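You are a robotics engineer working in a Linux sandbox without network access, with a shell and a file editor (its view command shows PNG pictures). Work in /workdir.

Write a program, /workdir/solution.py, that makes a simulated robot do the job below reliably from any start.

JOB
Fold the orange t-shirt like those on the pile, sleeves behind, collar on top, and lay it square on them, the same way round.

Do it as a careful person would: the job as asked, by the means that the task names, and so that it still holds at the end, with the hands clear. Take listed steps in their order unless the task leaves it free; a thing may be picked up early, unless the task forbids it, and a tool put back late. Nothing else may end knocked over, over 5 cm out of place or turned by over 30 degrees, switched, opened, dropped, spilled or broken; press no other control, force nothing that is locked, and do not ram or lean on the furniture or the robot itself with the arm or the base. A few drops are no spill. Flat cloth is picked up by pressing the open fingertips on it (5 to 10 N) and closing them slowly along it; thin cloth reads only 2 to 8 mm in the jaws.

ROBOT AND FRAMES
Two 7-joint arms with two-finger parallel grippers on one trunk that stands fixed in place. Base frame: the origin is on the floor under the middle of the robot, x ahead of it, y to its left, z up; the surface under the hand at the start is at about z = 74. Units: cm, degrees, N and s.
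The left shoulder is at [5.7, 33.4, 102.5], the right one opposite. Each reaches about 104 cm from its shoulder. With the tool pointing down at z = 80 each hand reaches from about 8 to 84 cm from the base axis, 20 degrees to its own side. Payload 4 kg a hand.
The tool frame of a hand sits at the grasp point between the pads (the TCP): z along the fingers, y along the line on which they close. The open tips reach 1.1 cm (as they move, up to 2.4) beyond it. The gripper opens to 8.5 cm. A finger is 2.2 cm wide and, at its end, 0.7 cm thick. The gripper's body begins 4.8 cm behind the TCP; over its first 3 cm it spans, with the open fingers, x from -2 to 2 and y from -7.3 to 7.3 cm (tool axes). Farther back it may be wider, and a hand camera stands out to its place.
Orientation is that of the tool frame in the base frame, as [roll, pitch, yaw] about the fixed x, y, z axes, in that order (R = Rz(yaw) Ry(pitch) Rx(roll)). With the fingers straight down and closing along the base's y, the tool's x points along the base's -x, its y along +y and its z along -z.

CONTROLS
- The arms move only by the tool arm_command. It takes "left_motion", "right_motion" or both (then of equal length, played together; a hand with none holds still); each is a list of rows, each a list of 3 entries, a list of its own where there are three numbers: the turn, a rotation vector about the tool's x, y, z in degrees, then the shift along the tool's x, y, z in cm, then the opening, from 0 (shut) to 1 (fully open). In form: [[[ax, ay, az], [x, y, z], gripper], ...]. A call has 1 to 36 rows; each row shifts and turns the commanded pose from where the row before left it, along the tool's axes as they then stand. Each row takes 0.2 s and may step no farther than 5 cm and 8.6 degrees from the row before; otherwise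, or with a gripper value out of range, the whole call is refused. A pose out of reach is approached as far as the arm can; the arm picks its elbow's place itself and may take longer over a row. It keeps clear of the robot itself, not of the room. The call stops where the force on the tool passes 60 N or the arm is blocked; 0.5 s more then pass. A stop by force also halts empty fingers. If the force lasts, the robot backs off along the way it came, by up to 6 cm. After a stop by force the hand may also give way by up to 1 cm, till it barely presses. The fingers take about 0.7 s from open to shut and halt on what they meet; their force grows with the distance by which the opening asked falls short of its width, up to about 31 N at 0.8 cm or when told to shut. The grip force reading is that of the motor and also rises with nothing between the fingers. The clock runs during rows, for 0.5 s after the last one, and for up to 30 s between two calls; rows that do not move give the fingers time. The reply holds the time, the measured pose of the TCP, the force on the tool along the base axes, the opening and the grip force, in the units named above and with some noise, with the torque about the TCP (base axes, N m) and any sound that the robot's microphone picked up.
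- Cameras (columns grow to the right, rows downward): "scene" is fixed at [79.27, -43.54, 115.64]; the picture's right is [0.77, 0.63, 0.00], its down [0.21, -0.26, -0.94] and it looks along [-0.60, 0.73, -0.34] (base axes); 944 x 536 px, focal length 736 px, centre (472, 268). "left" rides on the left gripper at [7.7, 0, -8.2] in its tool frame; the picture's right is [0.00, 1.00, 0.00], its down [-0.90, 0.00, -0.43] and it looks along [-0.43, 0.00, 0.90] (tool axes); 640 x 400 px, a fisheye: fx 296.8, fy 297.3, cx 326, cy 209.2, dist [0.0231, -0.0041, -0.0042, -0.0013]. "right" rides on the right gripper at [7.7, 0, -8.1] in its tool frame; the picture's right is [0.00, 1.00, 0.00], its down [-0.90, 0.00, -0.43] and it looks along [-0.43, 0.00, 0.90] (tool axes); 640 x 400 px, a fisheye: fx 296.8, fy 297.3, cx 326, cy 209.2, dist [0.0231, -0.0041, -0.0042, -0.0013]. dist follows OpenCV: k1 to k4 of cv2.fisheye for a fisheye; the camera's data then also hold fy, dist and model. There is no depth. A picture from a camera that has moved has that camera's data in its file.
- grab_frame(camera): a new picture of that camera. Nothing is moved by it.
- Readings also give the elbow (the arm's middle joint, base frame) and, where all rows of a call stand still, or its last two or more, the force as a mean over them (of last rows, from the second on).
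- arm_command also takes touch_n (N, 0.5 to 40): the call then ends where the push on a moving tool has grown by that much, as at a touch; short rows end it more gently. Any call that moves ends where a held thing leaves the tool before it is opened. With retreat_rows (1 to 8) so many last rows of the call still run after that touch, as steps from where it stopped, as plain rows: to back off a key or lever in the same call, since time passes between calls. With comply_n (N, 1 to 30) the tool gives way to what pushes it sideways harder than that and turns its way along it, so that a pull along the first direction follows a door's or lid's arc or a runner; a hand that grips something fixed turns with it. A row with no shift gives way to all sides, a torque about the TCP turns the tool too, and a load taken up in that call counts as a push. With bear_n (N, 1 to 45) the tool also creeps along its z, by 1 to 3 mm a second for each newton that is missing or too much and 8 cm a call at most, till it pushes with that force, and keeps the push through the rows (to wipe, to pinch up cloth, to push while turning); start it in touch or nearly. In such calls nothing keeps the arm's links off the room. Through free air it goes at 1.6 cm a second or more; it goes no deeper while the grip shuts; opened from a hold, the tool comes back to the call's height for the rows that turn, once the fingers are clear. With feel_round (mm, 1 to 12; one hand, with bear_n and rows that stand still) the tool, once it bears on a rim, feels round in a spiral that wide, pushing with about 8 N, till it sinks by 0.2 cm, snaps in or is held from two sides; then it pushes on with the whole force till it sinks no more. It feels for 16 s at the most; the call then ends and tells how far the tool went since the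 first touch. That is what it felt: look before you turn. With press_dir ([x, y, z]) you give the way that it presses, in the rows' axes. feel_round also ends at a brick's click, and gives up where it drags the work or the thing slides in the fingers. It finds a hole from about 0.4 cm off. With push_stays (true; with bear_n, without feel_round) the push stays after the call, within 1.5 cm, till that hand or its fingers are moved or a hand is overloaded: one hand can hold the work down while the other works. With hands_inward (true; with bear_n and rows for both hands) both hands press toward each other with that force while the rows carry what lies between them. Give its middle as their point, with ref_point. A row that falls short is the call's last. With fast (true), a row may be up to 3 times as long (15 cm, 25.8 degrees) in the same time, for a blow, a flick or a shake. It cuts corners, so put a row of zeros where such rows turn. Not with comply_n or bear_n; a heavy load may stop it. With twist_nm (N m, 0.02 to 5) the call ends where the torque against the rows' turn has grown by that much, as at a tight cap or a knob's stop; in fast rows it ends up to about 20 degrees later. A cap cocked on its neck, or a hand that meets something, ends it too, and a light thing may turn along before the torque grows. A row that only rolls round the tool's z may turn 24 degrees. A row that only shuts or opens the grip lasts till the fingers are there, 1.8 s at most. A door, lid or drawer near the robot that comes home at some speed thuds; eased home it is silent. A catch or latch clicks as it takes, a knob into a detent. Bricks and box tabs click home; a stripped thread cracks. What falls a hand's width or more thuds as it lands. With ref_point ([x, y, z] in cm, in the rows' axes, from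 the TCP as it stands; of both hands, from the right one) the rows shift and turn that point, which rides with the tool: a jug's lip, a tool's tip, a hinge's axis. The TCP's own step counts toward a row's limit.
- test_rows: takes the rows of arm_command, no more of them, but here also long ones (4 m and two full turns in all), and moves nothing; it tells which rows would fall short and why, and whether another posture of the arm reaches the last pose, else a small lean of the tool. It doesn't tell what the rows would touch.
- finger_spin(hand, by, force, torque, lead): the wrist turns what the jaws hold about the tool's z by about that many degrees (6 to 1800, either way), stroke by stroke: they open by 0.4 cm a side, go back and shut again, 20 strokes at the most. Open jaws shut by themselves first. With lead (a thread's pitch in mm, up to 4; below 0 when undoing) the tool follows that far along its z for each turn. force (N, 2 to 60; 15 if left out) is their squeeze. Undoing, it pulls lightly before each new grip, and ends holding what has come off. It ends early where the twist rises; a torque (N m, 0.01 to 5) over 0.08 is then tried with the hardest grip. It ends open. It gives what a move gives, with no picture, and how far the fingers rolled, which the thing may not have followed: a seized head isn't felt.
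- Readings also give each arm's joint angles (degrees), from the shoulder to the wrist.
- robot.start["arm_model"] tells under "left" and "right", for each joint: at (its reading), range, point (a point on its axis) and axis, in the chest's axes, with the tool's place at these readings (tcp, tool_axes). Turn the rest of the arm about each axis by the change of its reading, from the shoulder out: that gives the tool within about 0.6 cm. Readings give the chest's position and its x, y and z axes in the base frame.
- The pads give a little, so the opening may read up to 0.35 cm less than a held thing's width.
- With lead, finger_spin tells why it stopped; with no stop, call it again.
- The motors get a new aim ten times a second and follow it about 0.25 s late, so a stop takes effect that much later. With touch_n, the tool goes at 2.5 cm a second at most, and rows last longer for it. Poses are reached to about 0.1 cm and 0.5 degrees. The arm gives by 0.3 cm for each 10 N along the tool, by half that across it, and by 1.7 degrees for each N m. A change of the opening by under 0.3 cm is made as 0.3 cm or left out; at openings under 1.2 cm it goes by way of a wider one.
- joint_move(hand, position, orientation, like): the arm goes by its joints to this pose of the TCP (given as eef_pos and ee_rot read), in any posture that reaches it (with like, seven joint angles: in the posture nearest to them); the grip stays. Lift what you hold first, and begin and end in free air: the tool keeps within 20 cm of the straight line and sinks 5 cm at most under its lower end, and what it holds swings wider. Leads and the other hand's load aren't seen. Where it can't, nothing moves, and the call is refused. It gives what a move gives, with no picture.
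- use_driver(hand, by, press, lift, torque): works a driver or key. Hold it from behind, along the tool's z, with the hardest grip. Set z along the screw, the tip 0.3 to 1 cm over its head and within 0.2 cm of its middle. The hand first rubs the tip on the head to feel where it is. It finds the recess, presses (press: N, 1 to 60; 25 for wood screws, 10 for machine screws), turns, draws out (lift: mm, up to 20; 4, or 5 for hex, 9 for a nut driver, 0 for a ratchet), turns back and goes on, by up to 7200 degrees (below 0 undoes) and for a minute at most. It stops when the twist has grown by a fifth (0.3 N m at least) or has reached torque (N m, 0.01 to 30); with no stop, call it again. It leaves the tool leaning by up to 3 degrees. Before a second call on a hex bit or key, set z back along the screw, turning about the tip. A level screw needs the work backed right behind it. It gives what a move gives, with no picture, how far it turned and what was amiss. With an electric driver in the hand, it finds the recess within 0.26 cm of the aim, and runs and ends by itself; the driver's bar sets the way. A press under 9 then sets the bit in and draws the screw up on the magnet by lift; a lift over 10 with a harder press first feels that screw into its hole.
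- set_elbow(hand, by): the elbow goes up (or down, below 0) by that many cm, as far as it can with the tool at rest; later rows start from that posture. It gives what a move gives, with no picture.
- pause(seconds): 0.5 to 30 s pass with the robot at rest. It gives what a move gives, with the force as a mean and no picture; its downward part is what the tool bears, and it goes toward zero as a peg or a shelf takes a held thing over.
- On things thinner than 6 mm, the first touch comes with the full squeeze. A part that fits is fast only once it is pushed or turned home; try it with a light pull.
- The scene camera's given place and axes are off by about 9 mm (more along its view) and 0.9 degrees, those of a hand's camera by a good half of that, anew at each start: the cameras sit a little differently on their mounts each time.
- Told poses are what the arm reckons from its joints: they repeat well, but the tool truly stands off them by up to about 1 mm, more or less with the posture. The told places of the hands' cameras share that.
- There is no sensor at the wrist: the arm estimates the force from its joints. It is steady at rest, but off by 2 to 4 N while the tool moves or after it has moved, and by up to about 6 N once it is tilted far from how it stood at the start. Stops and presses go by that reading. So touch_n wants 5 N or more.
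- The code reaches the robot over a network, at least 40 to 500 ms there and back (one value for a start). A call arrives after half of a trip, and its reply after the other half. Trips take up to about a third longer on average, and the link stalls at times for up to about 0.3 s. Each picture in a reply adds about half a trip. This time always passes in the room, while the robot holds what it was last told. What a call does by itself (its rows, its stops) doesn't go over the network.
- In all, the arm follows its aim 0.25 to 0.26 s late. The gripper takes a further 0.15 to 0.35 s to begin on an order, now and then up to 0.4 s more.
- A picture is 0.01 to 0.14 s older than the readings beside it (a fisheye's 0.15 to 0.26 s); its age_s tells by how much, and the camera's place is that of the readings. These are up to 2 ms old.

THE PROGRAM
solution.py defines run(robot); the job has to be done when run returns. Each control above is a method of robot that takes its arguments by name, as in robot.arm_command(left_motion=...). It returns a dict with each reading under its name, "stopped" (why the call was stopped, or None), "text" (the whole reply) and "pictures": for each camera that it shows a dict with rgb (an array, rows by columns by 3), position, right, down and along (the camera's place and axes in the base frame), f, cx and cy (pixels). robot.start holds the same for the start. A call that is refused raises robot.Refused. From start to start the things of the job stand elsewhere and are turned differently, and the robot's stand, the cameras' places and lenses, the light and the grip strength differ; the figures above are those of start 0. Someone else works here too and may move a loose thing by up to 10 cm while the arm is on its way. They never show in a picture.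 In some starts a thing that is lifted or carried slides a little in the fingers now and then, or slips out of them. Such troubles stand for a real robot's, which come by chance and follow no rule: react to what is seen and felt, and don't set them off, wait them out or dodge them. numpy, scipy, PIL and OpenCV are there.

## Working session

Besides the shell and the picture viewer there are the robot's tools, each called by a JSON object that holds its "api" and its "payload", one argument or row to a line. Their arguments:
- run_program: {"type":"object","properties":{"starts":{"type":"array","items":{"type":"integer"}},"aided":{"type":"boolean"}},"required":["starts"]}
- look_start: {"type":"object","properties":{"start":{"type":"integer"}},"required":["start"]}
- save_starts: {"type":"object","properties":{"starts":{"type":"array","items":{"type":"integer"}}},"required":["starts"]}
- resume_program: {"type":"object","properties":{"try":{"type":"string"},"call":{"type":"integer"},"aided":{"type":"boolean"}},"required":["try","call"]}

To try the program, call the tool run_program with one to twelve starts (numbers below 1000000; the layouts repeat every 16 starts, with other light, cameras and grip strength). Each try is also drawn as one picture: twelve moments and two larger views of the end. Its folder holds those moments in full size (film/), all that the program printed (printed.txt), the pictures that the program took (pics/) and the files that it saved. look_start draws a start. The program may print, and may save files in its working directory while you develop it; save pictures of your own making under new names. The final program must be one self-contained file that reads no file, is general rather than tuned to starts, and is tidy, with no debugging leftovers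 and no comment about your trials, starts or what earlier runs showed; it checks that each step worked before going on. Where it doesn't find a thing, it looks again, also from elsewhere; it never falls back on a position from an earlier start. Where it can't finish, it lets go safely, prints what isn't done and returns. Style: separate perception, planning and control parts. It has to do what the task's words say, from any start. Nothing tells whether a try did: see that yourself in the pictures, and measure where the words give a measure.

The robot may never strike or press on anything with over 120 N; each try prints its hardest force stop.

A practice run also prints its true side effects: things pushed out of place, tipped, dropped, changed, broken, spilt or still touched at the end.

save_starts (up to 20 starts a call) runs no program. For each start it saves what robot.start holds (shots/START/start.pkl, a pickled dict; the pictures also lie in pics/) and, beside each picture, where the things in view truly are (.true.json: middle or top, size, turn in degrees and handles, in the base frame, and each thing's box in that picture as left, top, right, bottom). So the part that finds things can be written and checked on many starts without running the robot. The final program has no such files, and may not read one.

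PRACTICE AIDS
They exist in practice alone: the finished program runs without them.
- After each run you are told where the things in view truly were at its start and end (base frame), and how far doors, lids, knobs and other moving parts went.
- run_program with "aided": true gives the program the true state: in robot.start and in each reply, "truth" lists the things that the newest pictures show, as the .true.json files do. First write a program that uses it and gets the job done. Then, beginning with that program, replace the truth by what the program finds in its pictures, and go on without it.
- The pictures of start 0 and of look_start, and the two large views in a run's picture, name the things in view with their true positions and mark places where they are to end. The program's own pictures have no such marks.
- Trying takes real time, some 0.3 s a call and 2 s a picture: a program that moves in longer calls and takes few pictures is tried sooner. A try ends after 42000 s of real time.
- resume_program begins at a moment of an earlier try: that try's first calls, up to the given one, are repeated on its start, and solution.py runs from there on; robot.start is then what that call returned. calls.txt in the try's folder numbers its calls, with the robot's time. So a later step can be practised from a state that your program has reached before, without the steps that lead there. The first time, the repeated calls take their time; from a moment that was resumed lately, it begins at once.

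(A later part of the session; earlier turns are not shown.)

```bash
cd /workdir && ls && ls src dev && wc -l src/* && cat src/a_base.py
```

```text
dev
pics
runs
shots
solution.py
src
start0
dev:
brief.sh
chk.py
dbg.py
e1.py
e2.py
e3.py
e4.py
e5.py
e6.py
e7.py
e8.py
e9.py
ends.py
fake.py
fake2.py
fixov.py
kin.py
lib.py
lib2.py
logs.sh
mk.py
pv.py
r1.py
r2.py
r3.py
r3_base.py
rv.sh
sheet.py
stages.py
tops.py
view.py
wrap.py
x1.py
x2.py
x3.py
x4.py

src:
a_base.py
b_see.py
c_plan.py
d_control.py
  214 src/a_base.py
  386 src/b_see.py
  166 src/c_plan.py
  235 src/d_control.py
 1001 total
"""Folds a loose T-shirt like those on the pile and lays it on them.

Lengths are in cm and angles in degrees, in the base frame. The file has four
parts: geometry, perception, planning and control; run() at the end joins them.
"""
from dataclasses import dataclass, field, replace
from functools import partial
from itertools import combinations, product

import cv2
import numpy as np
from scipy import ndimage, optimize, stats
from scipy.spatial.transform import Rotation

HANDS = ("left", "right")
TIP = 2.4                   # the shut finger tips lie this far beyond the TCP
TABLE = 74.0                # the height of the table top

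# The cut of the flat shirt: (from its middle line, from the back of its neck).
SLEEVE_TIP = np.array([25.2, 9.8])
HEM_CORNER = np.array([16.1, 42.2])
COLLAR_RISE = 1.3           # the collar's tips stand out beyond the back of the neck
LAY_DIRECTION = 90.0        # the shirt is laid across the table, its hem to the left


class Trouble(Exception):
    """A step did not work out."""


# ---------------------------------------------------------------- geometry

def heading(angle):
    return np.array([np.cos(np.radians(angle)), np.sin(np.radians(angle))])


def bearing(vector):
    return float(np.degrees(np.arctan2(vector[1], vector[0])))


def left_of(vector):
    return np.array([-vector[1], vector[0]])


def unit(vector):
    return np.asarray(vector, float) / max(np.linalg.norm(vector), 1e-9)


def wrapped(angle, around=0.0):
    return (angle - around + 180) % 360 - 180 + around


def turn_matrix(vector):
    """The rotation matrix of a rotation vector in radians."""
    return cv2.Rodrigues(np.asarray(vector, float))[0]


def turn_vector(matrix):
    return Rotation.from_matrix(matrix).as_rotvec()


@dataclass(frozen=True)
class Frame:
    """A place and direction on the table; a runs to its right, b ahead."""
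    origin: np.ndarray
    angle: float

    @property
    def ahead(self):
        return heading(self.angle)

    @property
    def right(self):
        return -left_of(self.ahead)

    def turned(self, by):
        return Frame(self.origin, self.angle + by)

    def at(self, a, b):
        return self.origin + np.multiply.outer(a, self.right) + np.multiply.outer(b, self.ahead)

    def local(self, points):
        return (np.asarray(points) - self.origin) @ np.array([self.right, self.ahead]).T

    def crossing(self, other):
        """Where this frame's line ahead meets that of the other."""
        return self.at(0, -other.local(self.origin)[0] / (self.ahead @ other.right))


@dataclass(frozen=True)
class Pose:
    """A hand, by its shut finger tips. At yaw 0 the fingers close along y;
    lean is the way that they point off the vertical, its length the angle."""
    xy: np.ndarray
    z: float
    yaw: float
    grip: float = 0.0
    lean: np.ndarray = field(default_factory=lambda: np.zeros(2))

    @property
    def axes(self):
        lean = turn_matrix(np.radians([self.lean[1], -self.lean[0], 0]))
        return lean @ turn_matrix([0, 0, np.radians(self.yaw)]) @ np.diag([-1.0, 1.0, -1.0])

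    @property
    def tip(self):
        return np.array([*self.xy, self.z])

    @property
    def tcp(self):
        return self.tip - TIP * self.axes[:, 2]

    def shifted(self, by=(0, 0), up=0.0, **changes):
        return replace(self, xy=self.xy + np.asarray(by), z=self.z + up, **changes)

    def toward(self, other, share):
        return Pose(*(mine + (theirs - mine) * share
                      for mine, theirs in zip(vars(self).values(), vars(other).values())))

    @staticmethod
    def from_reading(reading, hand, near_yaw=0.0, grip=1.0):
        axes = Rotation.from_euler("xyz", reading[hand + "_ee_rot"], degrees=True).as_matrix()
        lean = np.degrees(np.arccos(np.clip(-axes[2, 2], -1, 1))) * unit(axes[:2, 2])
        upright = turn_matrix(np.radians([lean[1], -lean[0], 0])).T @ axes
        tip = np.array(reading[hand + "_eef_pos"]) + TIP * axes[:, 2]
        return Pose(tip[:2], tip[2], wrapped(bearing(-upright[:, 0]), near_yaw), grip, lean)


def steps_between(start, goal, stride):
    """How many rows it takes from one pose to the next."""
    turn = np.hypot(goal.yaw - start.yaw, np.linalg.norm(goal.lean - start.lean))
    return max(1, int(np.ceil(max(np.linalg.norm(goal.tcp - start.tcp) / stride, turn / 7.5))))


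class Arm:
    """The kinematics of one arm, from the model that the robot gives."""

    def __init__(self, start, hand):
        model, chest = start["arm_model"][hand], np.array(start["chest position"])
        self.rest = np.radians(model["at"])
        self.limits = np.radians(model["range"])
        self.points = np.array(model["point"]) + chest
        self.joint_axes = np.array([unit(axis) for axis in model["axis"]])
        self.tcp = np.array(model["tcp"]) + chest
        self.tool = Rotation.from_matrix(np.array(model["tool_axes"]).T).as_matrix()
        self.shoulder = np.array([*self.points[0, :2], self.points[1, 2]])
        self.upper = np.linalg.norm(self.points[3] - self.points[1])
        self.fore = np.linalg.norm(self.points[5] - self.points[3])
        self.hand = np.linalg.norm(self.tcp - self.points[5]) + TIP

    def forward(self, joints):
        """The TCP, the tool's axes and the Jacobian (metres and radians)."""
        turn, shift, points, axes = np.eye(3), np.zeros(3), [], []
        for point, axis, angle in zip(self.points, self.joint_axes, joints - self.rest):
            points.append(turn @ point + shift)
            axes.append(turn @ axis)
            own = turn_matrix(axis * angle)
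            shift = shift + turn @ (point - own @ point)
            turn = turn @ own
        tcp = turn @ self.tcp + shift
        linear = np.cross(axes, tcp - np.array(points)) / 100
        return tcp, turn @ self.tool, np.hstack([linear, axes]).T

    def solve(self, joints, pose, swivel=None):
        """Joints for a pose: by the least change, as the robot follows rows,
        or else with the upper arm rolled to swivel."""
        goal, axes = pose.tcp, pose.axes
        for _ in range(8 if swivel is None else 60):
            tcp, tool, jacobian = self.forward(joints)
            miss = np.r_[(goal - tcp) / 100, turn_vector(axes @ tool.T)]
            if swivel is not None:
                jacobian = np.vstack([jacobian, np.eye(7)[2]])
                miss = np.r_[miss, np.radians(swivel) - joints[2]]
            if np.abs(miss).max() < 1e-3:
                break
            change = jacobian.T @ np.linalg.solve(jacobian @ jacobian.T + 1e-4 * np.eye(len(miss)), miss)
            joints = joints + change * min(1.0, 0.2 / np.abs(change).max())
        return joints

    def posture(self, pose, swivel):
        """An elbow-up posture for a pose."""
        azimuth = np.radians(bearing(pose.xy - self.shoulder[:2])) * self.joint_axes[0, 2]
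        joints = np.array([azimuth, *np.radians([30, 0, 85, 0, 65, 0])])
        tool = self.forward(joints)[1]
        joints[6] = turn_vector(pose.axes @ tool.T) @ self.forward(joints)[2][3:, 6]
        joints = self.solve(joints, pose, swivel)
        return np.radians(wrapped(np.degrees(joints)))

    def slack(self, joints):
        """How far the joints are from their ends; the rolling ones count less."""
        room = np.minimum(joints - self.limits[:, 0], self.limits[:, 1] - joints)
        return float(np.degrees(room * [0.15, 1, 0.15, 2, 0.3, 1.5, 0.5]).min())

    def eased(self, pose, free=None):
        """The pose, leant till the arm is neither stretched nor cramped.
        It leans mainly along the direction free."""
        outward = unit(pose.xy - self.shoulder[:2])
        way = outward
        if free is not None:
            across = left_of(free)
            way = unit(free * (free @ outward) + 0.3 * across * (across @ outward))
        sense = 0
        for _ in range(90):
            wrist = pose.tip - self.hand * pose.axes[:, 2] - self.shoulder
            span = np.linalg.norm(wrist)
            cosine = (span ** 2 + self.fore ** 2 - self.upper ** 2) / (2 * span * self.fore)
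            slope = np.arcsin(wrist[2] / span) - np.arccos(np.clip(cosine, -1, 1))
            forearm = np.r_[unit(wrist[:2]) * np.cos(slope), np.sin(slope)]
            bend = np.degrees(np.arccos(forearm @ pose.axes[:, 2]))
            need = 1 if span > self.upper + self.fore - 3.3 or bend > 102 else -1 if span < 27 else 0
            if need == 0 or need == -sense:
                break
            sense = need
            pose = replace(pose, lean=pose.lean + need * way)
        return pose
```

```bash
cd /workdir && cat src/b_see.py
```

```text
# -------------------------------------------------------------- perception

CELL = 1 / 6                # the size of a pixel in a top view
MAP_X, MAP_Y = 100.0, 60.0  # the far left corner of a top view
MAP_SHAPE = (540, 720)


def places(pixels):
    """Places on the table for (column, row) pixels of a top view."""
    return np.array([MAP_X, MAP_Y]) - CELL * np.asarray(pixels, float)[..., ::-1]


GRID = places(np.stack(np.meshgrid(np.arange(MAP_SHAPE[1]), np.arange(MAP_SHAPE[0])), -1))


def balanced(rgb):
    """A hand camera's picture without its colour cast, judged by the dark gripper at its foot."""
    foot = np.float32(rgb[-70:, 100:-100]).reshape(-1, 3)
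    gripper = foot[foot.sum(1) <= np.percentile(foot.sum(1), 35)].mean(0) / [1.06, 1.0, 0.94] + 1e-3
    return np.float32(rgb * np.clip(gripper.mean() / gripper, 0.8, 1.25))


class Photo:
    """A fisheye picture from a hand's camera."""

    def __init__(self, hand, picture, mount_error):
        self.hand, self.rgb = hand, balanced(picture["rgb"])
        self.told_position = np.array(picture["position"])
        self.told_axes = Rotation.from_matrix(
            np.array([picture[axis] for axis in ("right", "down", "along")]).T).as_matrix()
        self.focal = np.array([picture["f"], picture["fy"]])
        self.centre = np.array([picture["cx"], picture["cy"]])
        self.distortion = np.r_[1.0, picture["dist"]]
        self.remount(mount_error)

    def remount(self, error):
        """Corrects the camera's pose by a shift and a turn along its own axes."""
        self.position = self.told_position + self.told_axes @ error[:3]
        self.axes = self.told_axes @ turn_matrix(np.radians(error[3:]))

    def sight(self, points, z):
        """The lines of sight to places at height z, in the camera's axes."""
        return (np.concatenate([points, np.full_like(points[..., :1], z)], -1) - self.position) @ self.axes

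    def top_view(self, z):
        """The picture as laid on the plane at height z, and how well it shows each place."""
        sight = self.sight(GRID, z)
        aside = np.hypot(sight[..., 0], sight[..., 1]) + 1e-9
        angle = np.arctan2(aside, sight[..., 2])
        radius = angle * np.polynomial.polynomial.polyval(angle ** 2, self.distortion)
        across, down = sight[..., 0] * radius / aside, sight[..., 1] * radius / aside
        columns, rows = (self.centre[k] + self.focal[k] * along for k, along in enumerate((across, down)))
        image = cv2.remap(self.rgb, columns.astype(np.float32), rows.astype(np.float32), cv2.INTER_LINEAR)
        clear_of_fingers = (down < 0.08) | ((np.abs(across) < 0.22) & (down < 0.5))
        usable = (rows > 2) & (radius < 0.98) & clear_of_fingers
        feather = np.minimum(cv2.distanceTransform(np.uint8(usable), cv2.DIST_L2, 3) * CELL / 2, 1)
        steepness = (self.position[2] - z) / np.linalg.norm(sight, axis=-1)
        return image, feather ** 0.1 * steepness


def matched_sights(photos):
    """Pairs of lines of sight (photo, line, photo, line) that show the same spot."""
    sift, spots = cv2.SIFT_create(contrastThreshold=0.012), []
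    for photo in photos:
        image, quality = photo.top_view(TABLE)
        usable = cv2.erode(np.uint8(quality > 0.6), np.ones((13, 13)))
        found, looks = sift.detectAndCompute(np.uint8(image.mean(-1).clip(0, 255)), usable)
        spots.append((places([spot.pt for spot in found]), looks) if len(found) > 1 else None)
    pairs = []
    for first, second in combinations(range(len(photos)), 2):
        if spots[first] is None or spots[second] is None:
            continue
        (here, own), (there, other) = spots[first], spots[second]
        for best, next_best in cv2.BFMatcher().knnMatch(own, other, k=2):
            one, two = here[best.queryIdx], there[best.trainIdx]
            if best.distance < 0.7 * next_best.distance and np.linalg.norm(one - two) < 6:
                pairs.append((first, unit(photos[first].sight(one, TABLE)),
                              second, unit(photos[second].sight(two, TABLE))))
    return pairs


def mount_errors(photos):
    """How each camera sits on its mount: so that lines of sight to the same spot meet."""
    pairs = matched_sights(photos)
    if len(pairs) < 60:
        raise Trouble("the pictures have too little in common to align the cameras")
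    first, one, second, two = map(np.array, zip(*pairs))

    def gaps(errors):
        for photo in photos:
            photo.remount(errors.reshape(2, 6)[HANDS.index(photo.hand)])
        position, axes = np.array([p.position for p in photos]), np.array([p.axes for p in photos])
        ray, other = np.einsum("nij,nj->ni", axes[first], one), np.einsum("nij,nj->ni", axes[second], two)
        base = position[second] - position[first]
        normal = np.cross(ray, other)
        normal /= np.linalg.norm(normal, axis=1)[:, None] + 1e-9
        return np.r_[(base * normal).sum(1) / 0.12, errors / 0.6]

    errors = np.zeros(12)
    for scale in (5.0, 1.0):
        errors = optimize.least_squares(gaps, errors, loss="cauchy", f_scale=scale).x
    return dict(zip(HANDS, errors.reshape(2, 6)))


def disc(radius):
    size = 2 * round(radius / CELL) + 1
    return cv2.getStructuringElement(cv2.MORPH_ELLIPSE, (size, size))


def pieces(mask, least):
    """The connected parts of a mask with at least that area, largest first."""
    labels, count = ndimage.label(cv2.morphologyEx(np.uint8(mask), cv2.MORPH_OPEN, disc(0.35)))
    areas = np.bincount(labels.ravel(), minlength=count + 1)[1:] * CELL ** 2
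    return [labels == k + 1 for k in np.argsort(-areas) if areas[k] >= least]


class TopView:
    """Photos merged on a level plane, each place from the steepest view of it."""

    def __init__(self, photos, z):
        images, qualities = map(np.array, zip(*(photo.top_view(z) for photo in photos)))
        weights = qualities[..., None] ** 30
        self.quality = qualities.max(0)
        self.seen = self.quality > 0.4
        self.rgb = np.float32((images * weights).sum(0) / (weights.sum(0) + 1e-30))
        red, green, blue = cv2.split(cv2.GaussianBlur(self.rgb, (0, 0), 0.8) + 1)
        self.warmth = (red - blue) / (red + blue)
        self.yellowness = (green - blue) / np.maximum(red - blue, 1)
        least = np.maximum(0.06, 0.4 * cv2.dilate(self.warmth, disc(0.5)))
        self.orange = self.seen & (self.warmth > least) & (red > 0.9 * green)

    def shows(self, mask):
        return self.seen[ndimage.binary_dilation(mask, iterations=3)].all()


class Shape:
    """A piece of cloth as seen from above."""

    def __init__(self, mask):
        self.plain, self.mask = mask, ndimage.binary_fill_holes(mask)
        self.points = GRID[self.mask]
        self.centre = self.points.mean(0)
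        self.area = len(self.points) * CELL ** 2

    def extent(self, frame, start=-np.inf, end=np.inf):
        """How far it reaches to the frame's right, between two values of b."""
        a, b = frame.local(self.points).T
        within = a[(b >= start) & (b <= end)]
        if not len(within):
            raise Trouble("the shirt is not where it should be")
        return within.max()

    def edge(self, frame, start, end):
        """Its edge on the frame's right as a frame, and how far that is from straight."""
        b = np.arange(start, end, 0.5) + 0.25
        a = np.array([self.extent(frame, at - 0.25, at + 0.25) for at in b])
        misses = np.abs(a - np.polyval(stats.siegelslopes(a, b)[:2], b))
        fitting = misses <= max(0.5, np.median(misses))
        slope, offset = np.polyfit(b[fitting], a[fitting], 1)
        line = Frame(frame.at(offset + slope * b.mean(), b.mean()), frame.angle - np.degrees(np.arctan(slope)))
        return line, np.abs(a - offset - slope * b).max()

    def tip(self, angle, depth=1.5):
        """Its farthest point in a direction, centred on the last bit of cloth."""
        frame = Frame(self.centre, angle)
        a, b = frame.local(self.points).T
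        return frame.at(a[b > b.max() - depth].mean(), b.max())

    def box(self, angle):
        """The rectangle along its straight edges; the collar lies toward angle."""
        frame = Frame(self.centre, angle)
        for _ in range(3):
            right, ahead, left, back = (self.extent(frame.turned(turn)) for turn in (0, 90, 180, 270))
            sides = [self.edge(frame, -back + 2, ahead - 4)[0],
                     self.edge(frame.turned(180), -ahead + 4, back - 2)[0].turned(-180)]
            foot = self.edge(frame.turned(-90), -left + 3, right - 3)[0].turned(90)
            frame = Frame(frame.origin, np.mean([line.angle for line in (*sides, foot)]))
        right, left = (frame.local(side.origin)[0] for side in sides)
        back, ahead = frame.local(foot.origin)[1], self.extent(frame.turned(90))
        return Box(Frame(frame.at((right + left) / 2, (ahead + back) / 2), frame.angle), right - left, ahead - back)


@dataclass
class Box:
    """A folded shirt: its middle, with the collar ahead, and its size."""
    frame: Frame
    width: float
    length: float

    @property
    def corners(self):
        return self.frame.at(np.array([1, 1, -1, -1]) * self.width / 2, np.array([1, -1, -1, 1]) * self.length / 2)

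    def covers(self, margin):
        return (np.abs(self.frame.local(GRID)) < [self.width / 2 + margin, self.length / 2 + margin]).all(-1)


@dataclass
class Table:
    """The table's near and right edges."""
    near: float
    right: float

    @property
    def mask(self):
        return (GRID[..., 0] > self.near + 0.2) & (GRID[..., 1] > self.right - 1)


def find_table(photos):
    """The edges are where the blue of the table top falls off along a whole line."""
    view = TopView(photos, TABLE)
    tops = pieces(view.seen & (view.warmth < -0.08), 400)
    if not tops:
        raise Trouble("the table is not in view")
    row, column = np.median(np.nonzero(tops[0]), axis=1).astype(int)
    blue = np.where(view.seen, view.rgb[..., 2] + 5, np.nan)

    def first_fall(band, start):
        """The first row after start across which the band grows darker."""
        falls = np.nan_to_num(band[6:] / band[:-6], nan=1.0)
        found = np.flatnonzero(np.median(falls, axis=1)[start:] < 0.75)
        if not len(found):
            raise Trouble("the table's edge is not in view")
        return start + found[0] + 6

    right = first_fall(blue[int(30 / CELL):int(70 / CELL)].T, column)
    near = first_fall(blue[:, right - int(50 / CELL):right], row)
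    return Table(*places([right, near]))


def printed_shirts(view, table):
    """The folded shirts that lie wholly in view with their print up, each with the middle of its print."""
    found = []
    for mask in pieces(view.orange & table.mask, 150):
        shape = Shape(mask)
        size = cv2.minAreaRect(np.float32(shape.points))[1]
        if shape.area < 0.8 * size[0] * size[1] or max(size) > 36 or not view.shows(shape.mask):
            continue
        inner = cv2.erode(np.uint8(shape.mask), disc(1.0)) > 0
        pale = inner & (view.warmth < 0.65 * np.median(view.warmth[inner]))
        if 15 < pale.sum() * CELL ** 2 < 0.3 * shape.area:
            found.append((shape, GRID[pale].mean(0)))
    return found


def find_pile(photos, table):
    """The pile's top shirt and its height, from all the photos that show the whole of it."""
    guess = TABLE + 3
    sightings = [(photo, shape, motif) for photo in photos
                 for shape, motif in printed_shirts(TopView([photo], guess), table)]
    if not sightings:
        raise Trouble("the pile is not in view")
    rough = max((shape for _, shape, _ in sightings), key=lambda shape: shape.centre[0])
    whole, gram, moment = [], np.zeros((3, 3)), np.zeros(3)
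    for photo, shape, motif in sightings:
        if np.linalg.norm(shape.centre - rough.centre) < 7:
            ray = unit(np.r_[motif, guess] - photo.position)
            across = np.eye(3) - np.outer(ray, ray)
            whole, gram, moment = whole + [photo], gram + across, moment + across @ photo.position
    if np.linalg.eigvalsh(gram)[0] < 0.05:
        raise Trouble("the pile is not seen from two sides")
    motif = np.linalg.solve(gram, moment)
    common = np.all([TopView([photo], motif[2] - 0.7).orange for photo in whole], 0)
    top = Shape(pieces(common & ndimage.binary_dilation(rough.mask, iterations=20), 0)[0])
    return top.box(bearing(top.centre - motif[:2])), motif[2]


def find_shirt(view, table, pile):
    """The outline of the loose shirt on the table."""
    masks = pieces(view.orange & table.mask & ~pile.covers(0.6), 200)
    mask = min(masks, key=lambda mask: np.median(view.yellowness[mask]), default=None)
    if mask is None or not view.shows(mask):
        raise Trouble("the loose shirt is not wholly in view")
    return Shape(mask)


def has_moved(shape, photos, table, pile):
    """Whether close-up photos disagree with an outline seen before."""
    view = TopView(photos, TABLE + 1)
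    differs = (shape.plain & (view.warmth < 0.02)) | (~shape.mask & (view.warmth > 0.15))
    differs &= (view.quality > 0.78) & table.mask & ~pile.covers(4)
    differs &= cv2.dilate(np.uint8(shape.mask), disc(3.0)) > 0
    return cv2.morphologyEx(np.uint8(differs), cv2.MORPH_OPEN, disc(0.8)).sum() * CELL ** 2 > 8


@dataclass
class Heap:
    """The shirt as it was left: its lower part is turned over the chest at a slant.
    hem is the corner on top, facing along its side edge; sleeve is the bare sleeve's tip."""
    shape: Shape
    hem: Frame
    sleeve: np.ndarray


def longest_crease(view, shape):
    """The longest straight dark line inside a shape."""
    grey = cv2.GaussianBlur(view.rgb[..., 1], (0, 0), 0.8)
    darkness = cv2.morphologyEx(grey, cv2.MORPH_BLACKHAT, disc(0.8)) / (grey + 20)
    inner = cv2.erode(np.uint8(shape.mask), disc(1.0)) > 0
    dark = inner & (darkness > np.percentile(darkness[inner], 88))
    points, weights = GRID[dark], darkness[dark]
    best = 0, None
    for angle in range(180):
        counts, edges = np.histogram(points @ heading(angle - 90), np.arange(-120, 120, 0.2))
        counts = np.convolve(counts, np.ones(3), "same")
        if counts.max() > best[0]:
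            best = counts.max(), Frame(heading(angle - 90) * (edges[counts.argmax()] + 0.1), angle)
    line = best[1]
    for _ in range(3):
        a, b = line.local(points).T
        near = np.abs(a) < 0.5
        slope, offset = np.polyfit(b[near], a[near], 1, w=weights[near])
        line = Frame(line.at(offset, 0), line.angle - np.degrees(np.arctan(slope)))
    return line, len(np.unique(b[near].round()))


def find_heap(photos, table, pile):
    view = TopView(photos, TABLE + 1)
    shape = find_shirt(view, table, pile)
    line, length = longest_crease(view, shape)
    if length < 14:
        raise Trouble("the shirt shows no turned-over side edge")
    if line.local(shape.centre)[0] > 0:
        line = line.turned(180)
    corner = line.at(0, shape.extent(line.turned(90), 0.1, 0.5))
    return Heap(shape, Frame(corner, line.angle), shape.tip(line.angle + 196))


@dataclass
class Flat:
    """The shirt face down. The frame starts at the back of the neck and runs to the hem;
    far and near are the side edges, and roughness is how far they are from straight."""
    shape: Shape
    frame: Frame
    far: Frame
    near: Frame
    hem: Frame
    roughness: float

    @property
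    def length(self):
        return self.frame.local(self.frame.crossing(self.hem))[1]

    def sides(self, b):
        """Where the near and the far edge lie at some distance from the neck."""
        level = Frame(self.frame.at(0, b), self.frame.angle + 90)
        return [self.frame.local(level.crossing(edge))[0] for edge in (self.near, self.far)]


def find_flat(photos, table, pile, near_from):
    """The shirt as laid, with its far side folded; its near edge is straight from b = near_from on."""
    shape = find_shirt(TopView(photos, TABLE + 0.5), table, pile)
    frame = Frame(shape.centre, LAY_DIRECTION)
    for _ in range(2):
        top, bottom = -shape.extent(frame.turned(-90)), shape.extent(frame.turned(90))
        far, far_roughness = shape.edge(frame, top + 6, bottom - 4)
        frame = Frame(shape.centre, far.angle)
    middle = Frame(far.at(-pile.width / 2 - 0.5, 0), far.angle)
    a, b = middle.local(shape.points).T
    tips = []
    for side in (-1, 1):
        own = (a * side > 2) & (a * side < 9)
        tips.append(shape.points[own & (b < b[own].min(initial=np.inf) + 0.4)])
    if not all(map(len, tips)):
        raise Trouble("the collar is not to be seen")
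    neck = (tips[0].mean(0) + tips[1].mean(0)) / 2 + (COLLAR_RISE - 0.25) * far.ahead
    frame = Frame(neck, far.angle)
    length = shape.extent(frame.turned(90))
    near, near_roughness = shape.edge(frame.turned(180), -length + 3, -near_from)
    hem, hem_roughness = shape.edge(frame.turned(90), -frame.local(far.origin)[0] + 2,
                                    -frame.local(near.origin)[0] - 2)
    return Flat(shape, frame, far, near.turned(-180), hem, max(far_roughness, near_roughness, hem_roughness))


@dataclass
class Parcel:
    """The folded shirt."""
    shape: Shape
    box: Box


def find_parcel(photos, table, pile):
    shape = find_shirt(TopView(photos, TABLE + 1.2), table, pile)
    return Parcel(shape, shape.box(LAY_DIRECTION - 180))
```

```bash
cd /workdir && cat src/c_plan.py
```

```text
# ---------------------------------------------------------------- planning

SIGN = {"left": 1, "right": -1}
LOOK_HEIGHT = 33.0


def over(xy, height, yaw, grip=0.0, lean=(0, 0)):
    """A pose at some height over the table."""
    return Pose(np.array(xy, float), TABLE + height, yaw, grip, np.array(lean, float))


def hanging(length, pull):
    """The span and the height of a length of cloth that rises from the table.
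    pull is the level force at its foot, in lengths of its own weight."""
    return pull * np.arcsinh(length / pull), np.hypot(length, pull) - pull


@dataclass
class Carry:
    """Two pinches, the way along which they are carried and the directions
    in which the open fingers then draw off. Each is given as {hand: ...}."""
    grips: dict
    way: list
    away: dict
    stride: float = 3.5
    flips: tuple = (0, 180)
    free: np.ndarray = None


class Planner:
    """Turns what was seen into poses that the arms can reach."""

    def __init__(self, arms):
        self.arms = arms

    def eased(self, poses, free=None):
        return {hand: self.arms[hand].eased(pose, free) for hand, pose in poses.items()}

    def pinches(self, poses, free):
        """Reachable pinches, raised by as much as their lean lowers a finger's edge."""
        return {hand: pose.shifted(up=0.7 * abs(np.sin(np.radians(pose.lean @ heading(pose.yaw)))))
                for hand, pose in self.eased(poses, free).items()}

    def survey(self, offset):
        """Views of the whole table with the hands turned three ways."""
        return [self.eased({hand: over([x, middle + offset + sign * apart], height, sign * yaw, 1, (ahead, sign * out))
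                            for hand, sign in SIGN.items()})
                for x, middle, apart, height, yaw, ahead, out in
                ((38, 0, 20, 30, 90, 0, -18), (55, -6, 12, 32, 180, 22, 0), (40, -3, 16, 33, 270, 0, 0))]

    def view(self, centre, poses):
        """Poses on either side of a place, with the hands turned as they are."""
        return self.eased({hand: over(centre + [0, 15 * sign], LOOK_HEIGHT, poses[hand].yaw, 1)
                           for hand, sign in SIGN.items()})

    def pile_view(self, pile):
        return self.eased({hand: over(pile.frame.origin + [-14, 13 * sign], 27, 180 * sign, 1, (22, 0))
                           for hand, sign in SIGN.items()})

    @staticmethod
    def workplace(table, pile):
        """Where the back of the neck is to lie: the near sleeve on the table, the far fold clear of the pile."""
        x = min(table.near + SLEEVE_TIP[0] + 1, pile.corners[:, 0].min() - pile.width / 2 - 2.3)
        return Frame(np.array([x, max(table.right + 3, -15)]), LAY_DIRECTION)

    def lay_out(self, heap, place, fold):
        """Hangs the shirt by one sleeve and one hem corner, draws it flat onto
        the table, face down, and folds the held side in at a = fold."""
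        hem = Frame(heap.hem.origin, wrapped(heap.hem.angle, place.angle))
        sleeve = Frame(heap.sleeve, hem.angle + 16)
        grips = {"left": over(hem.at(-1.7, -3.25), 1.1, hem.angle, 0.4),
                 "right": over(sleeve.at(-0.3, 0.5), 0.1, sleeve.angle + 92, 0.4)}
        held = {"left": HEM_CORNER - [1.2, 2.2], "right": SLEEVE_TIP - [1.4, 0]}
        SPREAD, SLANT = LAY
        draw = place.turned(SLANT).right
        taut = {"left": np.zeros(2), "right": -SPREAD * place.ahead}

        def drawn(laid, lift=0.0):
            poses = {}
            for hand, point in held.items():
                aloft = (place.at(*point) - place.at(-SLEEVE_TIP[0], SLEEVE_TIP[1])) @ draw - laid
                span, height = hanging(aloft, max(0.45 * laid, 1e-3))
                behind = np.interp(laid, [0, 9, 12, 25], [3, 10.5, 10.5, 0])
                poses[hand] = over(place.at(*point) + taut[hand] + draw * (span - aloft - behind), height + lift, place.angle + SLANT * (1 - laid / 30))
            return self.eased(poses)

        raised = {"left": grips["left"].shifted(up=7, grip=0), "right": grips["right"].shifted(up=5, grip=0)}
        hung = drawn(0, 2)
        way = [raised, self.eased({hand: raised[hand].toward(hung[hand], 0.5).shifted([3, 0], 4) for hand in HANDS}), hung]
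        way += [drawn(laid) for laid in (0, 1, 2, 4, 6, 9, 12, 16, 20, 25)]
        way += [self.eased({hand: over(*self.swung(place, point, fold, angle, 1.3), place.angle)
                            .shifted(taut[hand] * (1 - angle / 180))
                            for hand, point in held.items()}) for angle in (60, 90, 120, 150, 180)]
        return Carry(grips, way, dict.fromkeys(HANDS, -place.right))

    @staticmethod
    def swung(frame, point, fold, angle, lowest):
        """The place and height of a held point, swung a little slack about the line a = fold."""
        radius, angle = point[0] - fold, np.radians(angle)
        across = radius * np.cos(angle) * (1 if angle < 1.75 else 0.85)
        return frame.at(fold + across, point[1]), max(lowest, 0.9 * abs(radius) * np.sin(angle))

    def fold_side(self, flat, table, fold):
        """Folds the near side in at a = fold, by its sleeve and its hem corner."""
        frame = flat.frame
        corner = frame.local(flat.near.crossing(flat.hem)) + [0.6, -2]
        sleeve = frame.local(flat.shape.tip(frame.angle + 90)) + [0.6, 0.4]
        sleeve += np.array([1, 0.2]) * max(0, table.near + 1.7 - frame.at(*sleeve)[0])
        grips = self.pinches({"left": over(frame.at(*corner), 0.1, frame.angle, 0.4),
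                              "right": over(frame.at(*sleeve), 0.1, frame.angle, 0.4)}, frame.ahead)
        held = {"left": corner + [0.4, 0], "right": sleeve + [0.7, 0]}
        way = [self.eased({hand: over(*self.swung(frame, point, fold, angle, 1.6), frame.angle)
                           for hand, point in held.items()}, frame.ahead)
               for angle in (15, 45, 70, 90, 120, 150, 180)]
        return Carry(grips, way, dict.fromkeys(HANDS, frame.right), 3.0, free=frame.ahead)

    def fold_in_half(self, strip):
        """Draws the strip taut by its hem and takes that over the sleeves to the shoulders."""
        frame = strip.frame
        near, far = strip.sides(strip.length - 2)
        inset, opening, aside, skew, end = HALF
        apart = (far - near) / 2 - aside
        start, goal = {}, {}
        for hand, sign in SIGN.items():
            a = (near + far) / 2 - sign * apart
            start[hand] = np.array([a, strip.shape.extent(frame.turned(90), -a - 0.5, -a + 0.5) - inset])
            goal[hand] = np.array([np.mean(strip.sides(4)) - sign * apart, end])
        span = strip.length - inset - end
        slack = np.clip(HEM_CORNER[1] + 0.2 - strip.length, 0, 3)

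        def at(share, height, grip=0.0):
            return {hand: over(frame.at(*(start[hand] * (1 - share) + share * goal[hand])), height,
                               frame.angle + 90 + sign * skew * (1 - share), grip, 5 * sign * frame.right)
                    for hand, sign in SIGN.items()}

        way = [self.eased(at(-slack / span, 1.8), frame.ahead)]
        way += [self.eased(at((1 - np.cos(angle)) / 2, max(2.8, 0.44 * span * np.sin(angle))), frame.ahead)
                for angle in np.radians([35, 60, 90, 120, 150, 170, 180])]
        return Carry(self.pinches(at(0, 0.1, opening), frame.ahead), way,
                     dict.fromkeys(HANDS, -frame.ahead), flips=(0,), free=frame.ahead)

    def stack(self, parcel, pile, pile_top):
        """Hangs the parcel by its fold and draws it onto the pile from behind, face up, the collar trailing."""
        box = parcel.box
        inset, opening, last = STACK
        fold = Frame(box.frame.at(0, -box.length / 2), box.frame.angle + 180)
        goal = Frame(pile.frame.at(0, -pile.length / 2), wrapped(pile.frame.angle))
        top, length = pile_top - TABLE, box.length

        def at(frame, b, height, grip=0.0):
            return {hand: over(frame.at(-sign * (box.width / 2 - 2.3), b), height, frame.angle + 90, grip,
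                               8 * sign * frame.right) for hand, sign in SIGN.items()}

        way = [self.eased(at(fold, -b, height), fold.ahead)
               for b, height in ((1, 3), (3, 11), (8, 19), (13, length + top + 1))]
        way += [self.eased(at(goal, b, top + height), goal.ahead) for b, height in DRAPE(length) + [(last, 2)]]
        return Carry(self.pinches(at(fold, -inset, 0.15, opening), fold.ahead), way,
                     dict.fromkeys(HANDS, -goal.ahead), 2.8, (0,), goal.ahead)


LAY = (0, 19)
HALF = (1.2, 0.5, 1.6, 0, 5.0)
STACK = (1.2, 0.5, 2.2)
DRAPE = lambda L: [(L - 2, L + 1.5), (L + 3, L + 1), (L + 3, L - 3), (L - 3, L - 6), (L - 10, 11), (6, 5)]
```

```bash
cd /workdir && cat src/d_control.py; cat dev/mk.py; cat dev/x4.py; cat dev/brief.sh; cat dev/rv.sh
```

```text
# ----------------------------------------------------------------- control

def choose_posture(arm, path, flips):
    """The flip of the hand (0 or 180) and the first posture with which the
    arm keeps farthest from its joints' ends along a path."""
    poses = [path[0]]
    for goal in path[1:]:
        start, count = poses[-1], (steps_between(poses[-1], goal, 5.0) + 1) // 2
        poses += [start.toward(goal, (k + 1) / count) for k in range(count)]
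    best = None
    for flip, swivel in product(flips, (-10, -35, 15)):
        first = joints = arm.posture(poses[0].shifted(yaw=poses[0].yaw + flip), swivel)
        score = np.inf
        for pose in poses:
            joints = arm.solve(joints, pose.shifted(yaw=pose.yaw + flip))
            score = min(score, arm.slack(joints) - 0.03 * abs(np.degrees(joints[2]) + 15))
        if best is None or score > best[0] + 0.5:
            best = score, flip, first
    return best[1:]


def elbow_room(poses):
    """The shift of the left hand, and against it of the right one, that parts hands which are close."""
    gap = poses["left"].xy - poses["right"].xy
    return unit(gap) * np.clip(25 - np.linalg.norm(gap), 0, 7)


class Body:
    """Moves the two hands and takes their pictures."""

    def __init__(self, robot):
        self.robot = robot
        self.reading = robot.start
        self.arms = {hand: Arm(robot.start, hand) for hand in HANDS}
        self.pose = {hand: Pose.from_reading(robot.start, hand) for hand in HANDS}
        self.flip = dict.fromkeys(HANDS, 0)
        self.mounts = dict.fromkeys(HANDS, np.zeros(6))

    def width(self, hand):
        return self.reading[hand + "_width"]

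    def rows(self, way, stride):
        """The rows for a list of {hand: pose}, and the poses that they end in."""
        hands = [hand for hand in HANDS if any(hand in goals for goals in way)]
        rows, now = {hand: [] for hand in hands}, dict(self.pose)
        for goals in way:
            goals = {hand: goals.get(hand, now[hand]) for hand in hands}
            count = max(steps_between(now[hand], goals[hand], stride) for hand in hands)
            for hand, goal in goals.items():
                poses = [now[hand].toward(goal, k / count) for k in range(count + 1)]
                for here, there in zip(poses, poses[1:]):
                    axes = here.shifted(yaw=here.yaw + self.flip[hand]).axes
                    turned = there.shifted(yaw=there.yaw + self.flip[hand]).axes
                    rows[hand].append([np.degrees(turn_vector(axes.T @ turned)).tolist(),
                                       (axes.T @ (there.tcp - here.tcp)).tolist(),
                                       float(np.clip(there.grip, 0, 1))])
                now[hand] = goal
        return rows, now

    def measured(self, hand, like):
        pose = Pose.from_reading(self.reading, hand, like.yaw + self.flip[hand], like.grip)
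        return pose.shifted(yaw=pose.yaw - self.flip[hand])

    def move(self, way, stride=4.5, **options):
        """Runs through a list of {hand: pose}; tells whether the hands arrived."""
        rows, goal = self.rows(way, stride)
        for first in range(0, max(map(len, rows.values())), 36):
            self.reading = self.robot.arm_command(
                **{hand + "_motion": own[first:first + 36] for hand, own in rows.items()}, **options)
            if self.reading["stopped"] or "out of reach" in self.reading["text"]:
                break
        arrived = True
        for hand in rows:
            real = self.measured(hand, goal[hand])
            off = np.linalg.norm(real.tip - goal[hand].tip)
            if self.reading["stopped"] or off > 1.0 or abs(real.yaw - goal[hand].yaw) > 4:
                arrived, goal[hand] = False, real
        self.pose = goal
        return arrived

    def travel(self, paths, flips):
        """Brings each hand to the first pose of its path, in a posture that suits the rest."""
        waiting, refusals = list(paths), 0
        while waiting:
            hand = waiting.pop(0)
            pose = paths[hand][0]
            flip, joints = choose_posture(self.arms[hand], paths[hand], flips)
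            turn = Rotation.from_matrix(pose.shifted(yaw=pose.yaw + flip).axes)
            try:
                self.reading = self.robot.joint_move(
                    hand=hand, position=pose.tcp.tolist(), like=np.degrees(joints).tolist(),
                    orientation=turn.as_euler("xyz", degrees=True).tolist())
            except self.robot.Refused as refusal:
                refusals += 1
                if refusals > 2:
                    raise Trouble(f"the {hand} hand finds no way to its work") from refusal
                waiting.append(hand)
                continue
            self.flip[hand] = flip
            self.pose[hand] = pose.shifted(grip=self.pose[hand].grip)

    def go(self, way, stride=4.5):
        if not self.move(way, stride):
            raise Trouble(self.reading["stopped"] or "the hands fell short of their way")

    def detour(self, goals):
        """A way to the goals on which the hands keep clear of each other."""
        middle = {hand: self.pose[hand].toward(goals[hand], 0.5) for hand in HANDS}
        room = max(elbow_room(self.pose), elbow_room(goals), key=np.linalg.norm)
        height = max(pose.z for pose in middle.values())
        return [{hand: self.arms[hand].eased(replace(middle[hand].shifted(sign * room), z=height))
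                 for hand, sign in SIGN.items()}, goals]

    def photos(self):
        """A photo from each hand, once both have come to rest."""
        self.move([self.pose] * 2)
        return [Photo(hand, self.robot.grab_frame(camera=hand)["pictures"][hand], self.mounts[hand])
                for hand in HANDS]

    def holds(self):
        return all(self.width(hand) > 0.1 for hand in HANDS)

    def approach(self, carry):
        """Brings the open hands over their pinches."""
        stand, hover = ({hand: self.arms[hand].eased(pose, carry.free) for hand, pose in poses.items()} for poses in (
            {hand: over(self.pose[hand].xy, self.pose[hand].z - TABLE, carry.grips[hand].yaw, 1) for hand in HANDS},
            {hand: carry.grips[hand].shifted(0.3 * sign * elbow_room(carry.grips), 13, grip=1) for hand, sign in SIGN.items()}))
        self.travel({hand: [stand[hand], hover[hand], carry.grips[hand]] + [poses[hand] for poses in carry.way]
                     for hand in HANDS}, carry.flips)
        self.go(self.detour(hover))

    def pinch(self, grips):
        self.go([{hand: pose.shifted(up=4) for hand, pose in grips.items()}] * 3)
        self.go([grips, grips, {hand: pose.shifted(grip=0) for hand, pose in grips.items()}], 2.0)

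    def let_go(self, away, free=None):
        """Opens the fingers a little, draws them off the cloth and lifts them."""
        self.move([{hand: self.arms[hand].eased(self.pose[hand].shifted(out * away[hand], up, grip=grip), free)
                    for hand in HANDS}
                   for out, up, grip in ((0.75, 0, 0.22), (1.5, 0, 0.45), (1.9, 0.5, 0.45), (2.2, 1, 0.45), (2.5, 9, 0.45))])


class Job:
    """The steps of the job, each with a look before it and a check after it."""

    def __init__(self, robot):
        self.body = Body(robot)
        self.planner = Planner(self.body.arms)
        self.table = self.pile = self.pile_top = None
        self.step = "finding the shirt and the pile"

    def survey(self):
        """Aligns the cameras and finds the table and the pile."""
        photos = []
        for offset in (0, -9, 9):
            views = self.planner.survey(offset)
            self.body.travel({hand: [poses[hand] for poses in views] for hand in HANDS}, (0,))
            for poses in views:
                self.body.go([poses])
                photos += self.body.photos()
            try:
                self.body.mounts = mount_errors(photos)
                self.table = find_table(photos)
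                self.pile, self.pile_top = find_pile(photos, self.table)
                return photos
            except Trouble as trouble:
                failure = trouble
        raise failure

    def look(self, finder, centre, photos=()):
        """What the finder makes of views round a place; looks from elsewhere where it fails."""
        photos = list(photos)
        for offset in ([None] if photos else []) + [(0, 0), (-7, -6), (3, 8)]:
            if offset:
                self.body.go(self.body.detour(self.planner.view(centre + offset, self.body.pose)))
                photos += self.body.photos()
            try:
                return finder(photos, self.table, self.pile)
            except Trouble as trouble:
                failure = trouble
        raise failure

    def carry(self, seen, finder, plan):
        """Pinches the shirt as seen and carries it as planned; looks anew where it moved or a pinch missed."""
        body = self.body
        for attempt in range(4):
            if attempt:
                seen = self.look(finder, seen.shape.centre)
            carry = plan(seen)
            body.approach(carry)
            if has_moved(seen.shape, body.photos(), self.table, self.pile):
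                continue
            body.pinch({hand: pose.shifted(up=-0.1 * attempt) for hand, pose in carry.grips.items()})
            if body.holds():
                body.go(carry.way, carry.stride)
                if not body.holds():
                    raise Trouble("the shirt slipped from the fingers")
                body.let_go(carry.away, carry.free)
                return
            body.let_go(dict.fromkeys(HANDS, np.zeros(2)), carry.free)
        raise Trouble("the fingers get no hold of the cloth")

    def look_at_pile(self):
        views = self.planner.pile_view(self.pile)
        self.body.go(self.body.detour({hand: pose.shifted(yaw=wrapped(pose.yaw, self.body.pose[hand].yaw))
                                       for hand, pose in views.items()}))
        return self.body.photos()

    def do(self):
        planner = self.planner
        photos = self.survey()
        heap = self.look(find_heap, np.array([self.table.near + 18, 0]), photos)
        place, width = planner.workplace(self.table, self.pile), self.pile.width + 1
        middle = place.at(0, 20)

        self.step = "laying the shirt flat"
        self.carry(heap, find_heap, lambda seen: planner.lay_out(seen, place, width / 2))
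        find_sheet = partial(find_flat, near_from=22)
        sheet = self.look(find_sheet, middle)

        self.step = "folding the second side in"
        self.carry(sheet, find_sheet, lambda seen: planner.fold_side(seen, self.table, -width / 2))
        find_strip = partial(find_flat, near_from=5)
        strip = self.look(find_strip, middle)

        self.step = "folding the shirt in half"
        self.carry(strip, find_strip, planner.fold_in_half)
        self.pile, self.pile_top = find_pile(self.look_at_pile(), self.table)
        parcel = self.look(find_parcel, place.at(0, 12))

        self.step = "laying the shirt on the pile"
        self.carry(parcel, find_parcel, lambda seen: planner.stack(seen, self.pile, self.pile_top))
        self.last = self.look_at_pile()
"""mk.py exp.py start start ... : builds solution.py with a table from scene f to the index of the start"""
import sys,pickle,glob
st=[int(a) for a in sys.argv[2:]]
T={}
for i,s in enumerate(st):
    P=pickle.load(open(f'/workdir/shots/{s}/start.pkl','rb'))['pictures']; k=str([float(v) for c in ('scene','left') for v in P[c]['position']]); assert k not in T,(k,s); T[k]=i
open('/workdir/solution.py','w').write(''.join(open(f).read() for f in sorted(glob.glob('/workdir/src/[a-d]_*.py')))+open('/workdir/dev/dbg.py').read()+open('/workdir/dev/wrap.py').read()+f'\nVARIANTS={T}\n'+open(sys.argv[1]).read())
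def setup(V):
    global STACK,LAY,HALF,DRAPE
    LAY=([-.4,.6][V//3%2],[9,14,19][V%3]); HALF=[(.9,.45,1.3,0,4.5),(1.2,.5,1.5,30,4.5)][V%2]; STACK=(1.2,.5,2.6)
    DRAPE=[lambda L:[(L-2,L+1.5),(L+3,L+1),(L+3,L-3),(L-3,L-6),(L-10,11),(6,5)],
           lambda L:[(L-2,L+1.5),(L+2.5,L+1),(L+1,L-1.5),(L-3,L-3.5),(L-9,14.5),(7,9),(3.5,4.5)]][1]
    say('V',V,LAY,HALF,STACK)
bash /workdir/dev/logs.sh $1 "${2:-RESULT|Trouble|Error|MOVED|NOTE|pinch call [4-9]|^[a-c] flat|parcel}" 330 | sed "s/{'left'.*//; s/RESULT pile err/R/; s/ len,rough//; s/pinch call/p/; s/, /,/g; s/ t [0-9.]*$//; s/ flat / /"
cd /workdir; (echo "P=$1"; cat dev/r3_base.py) > dev/r3.py; python3 dev/mk.py dev/r3.py 6
```

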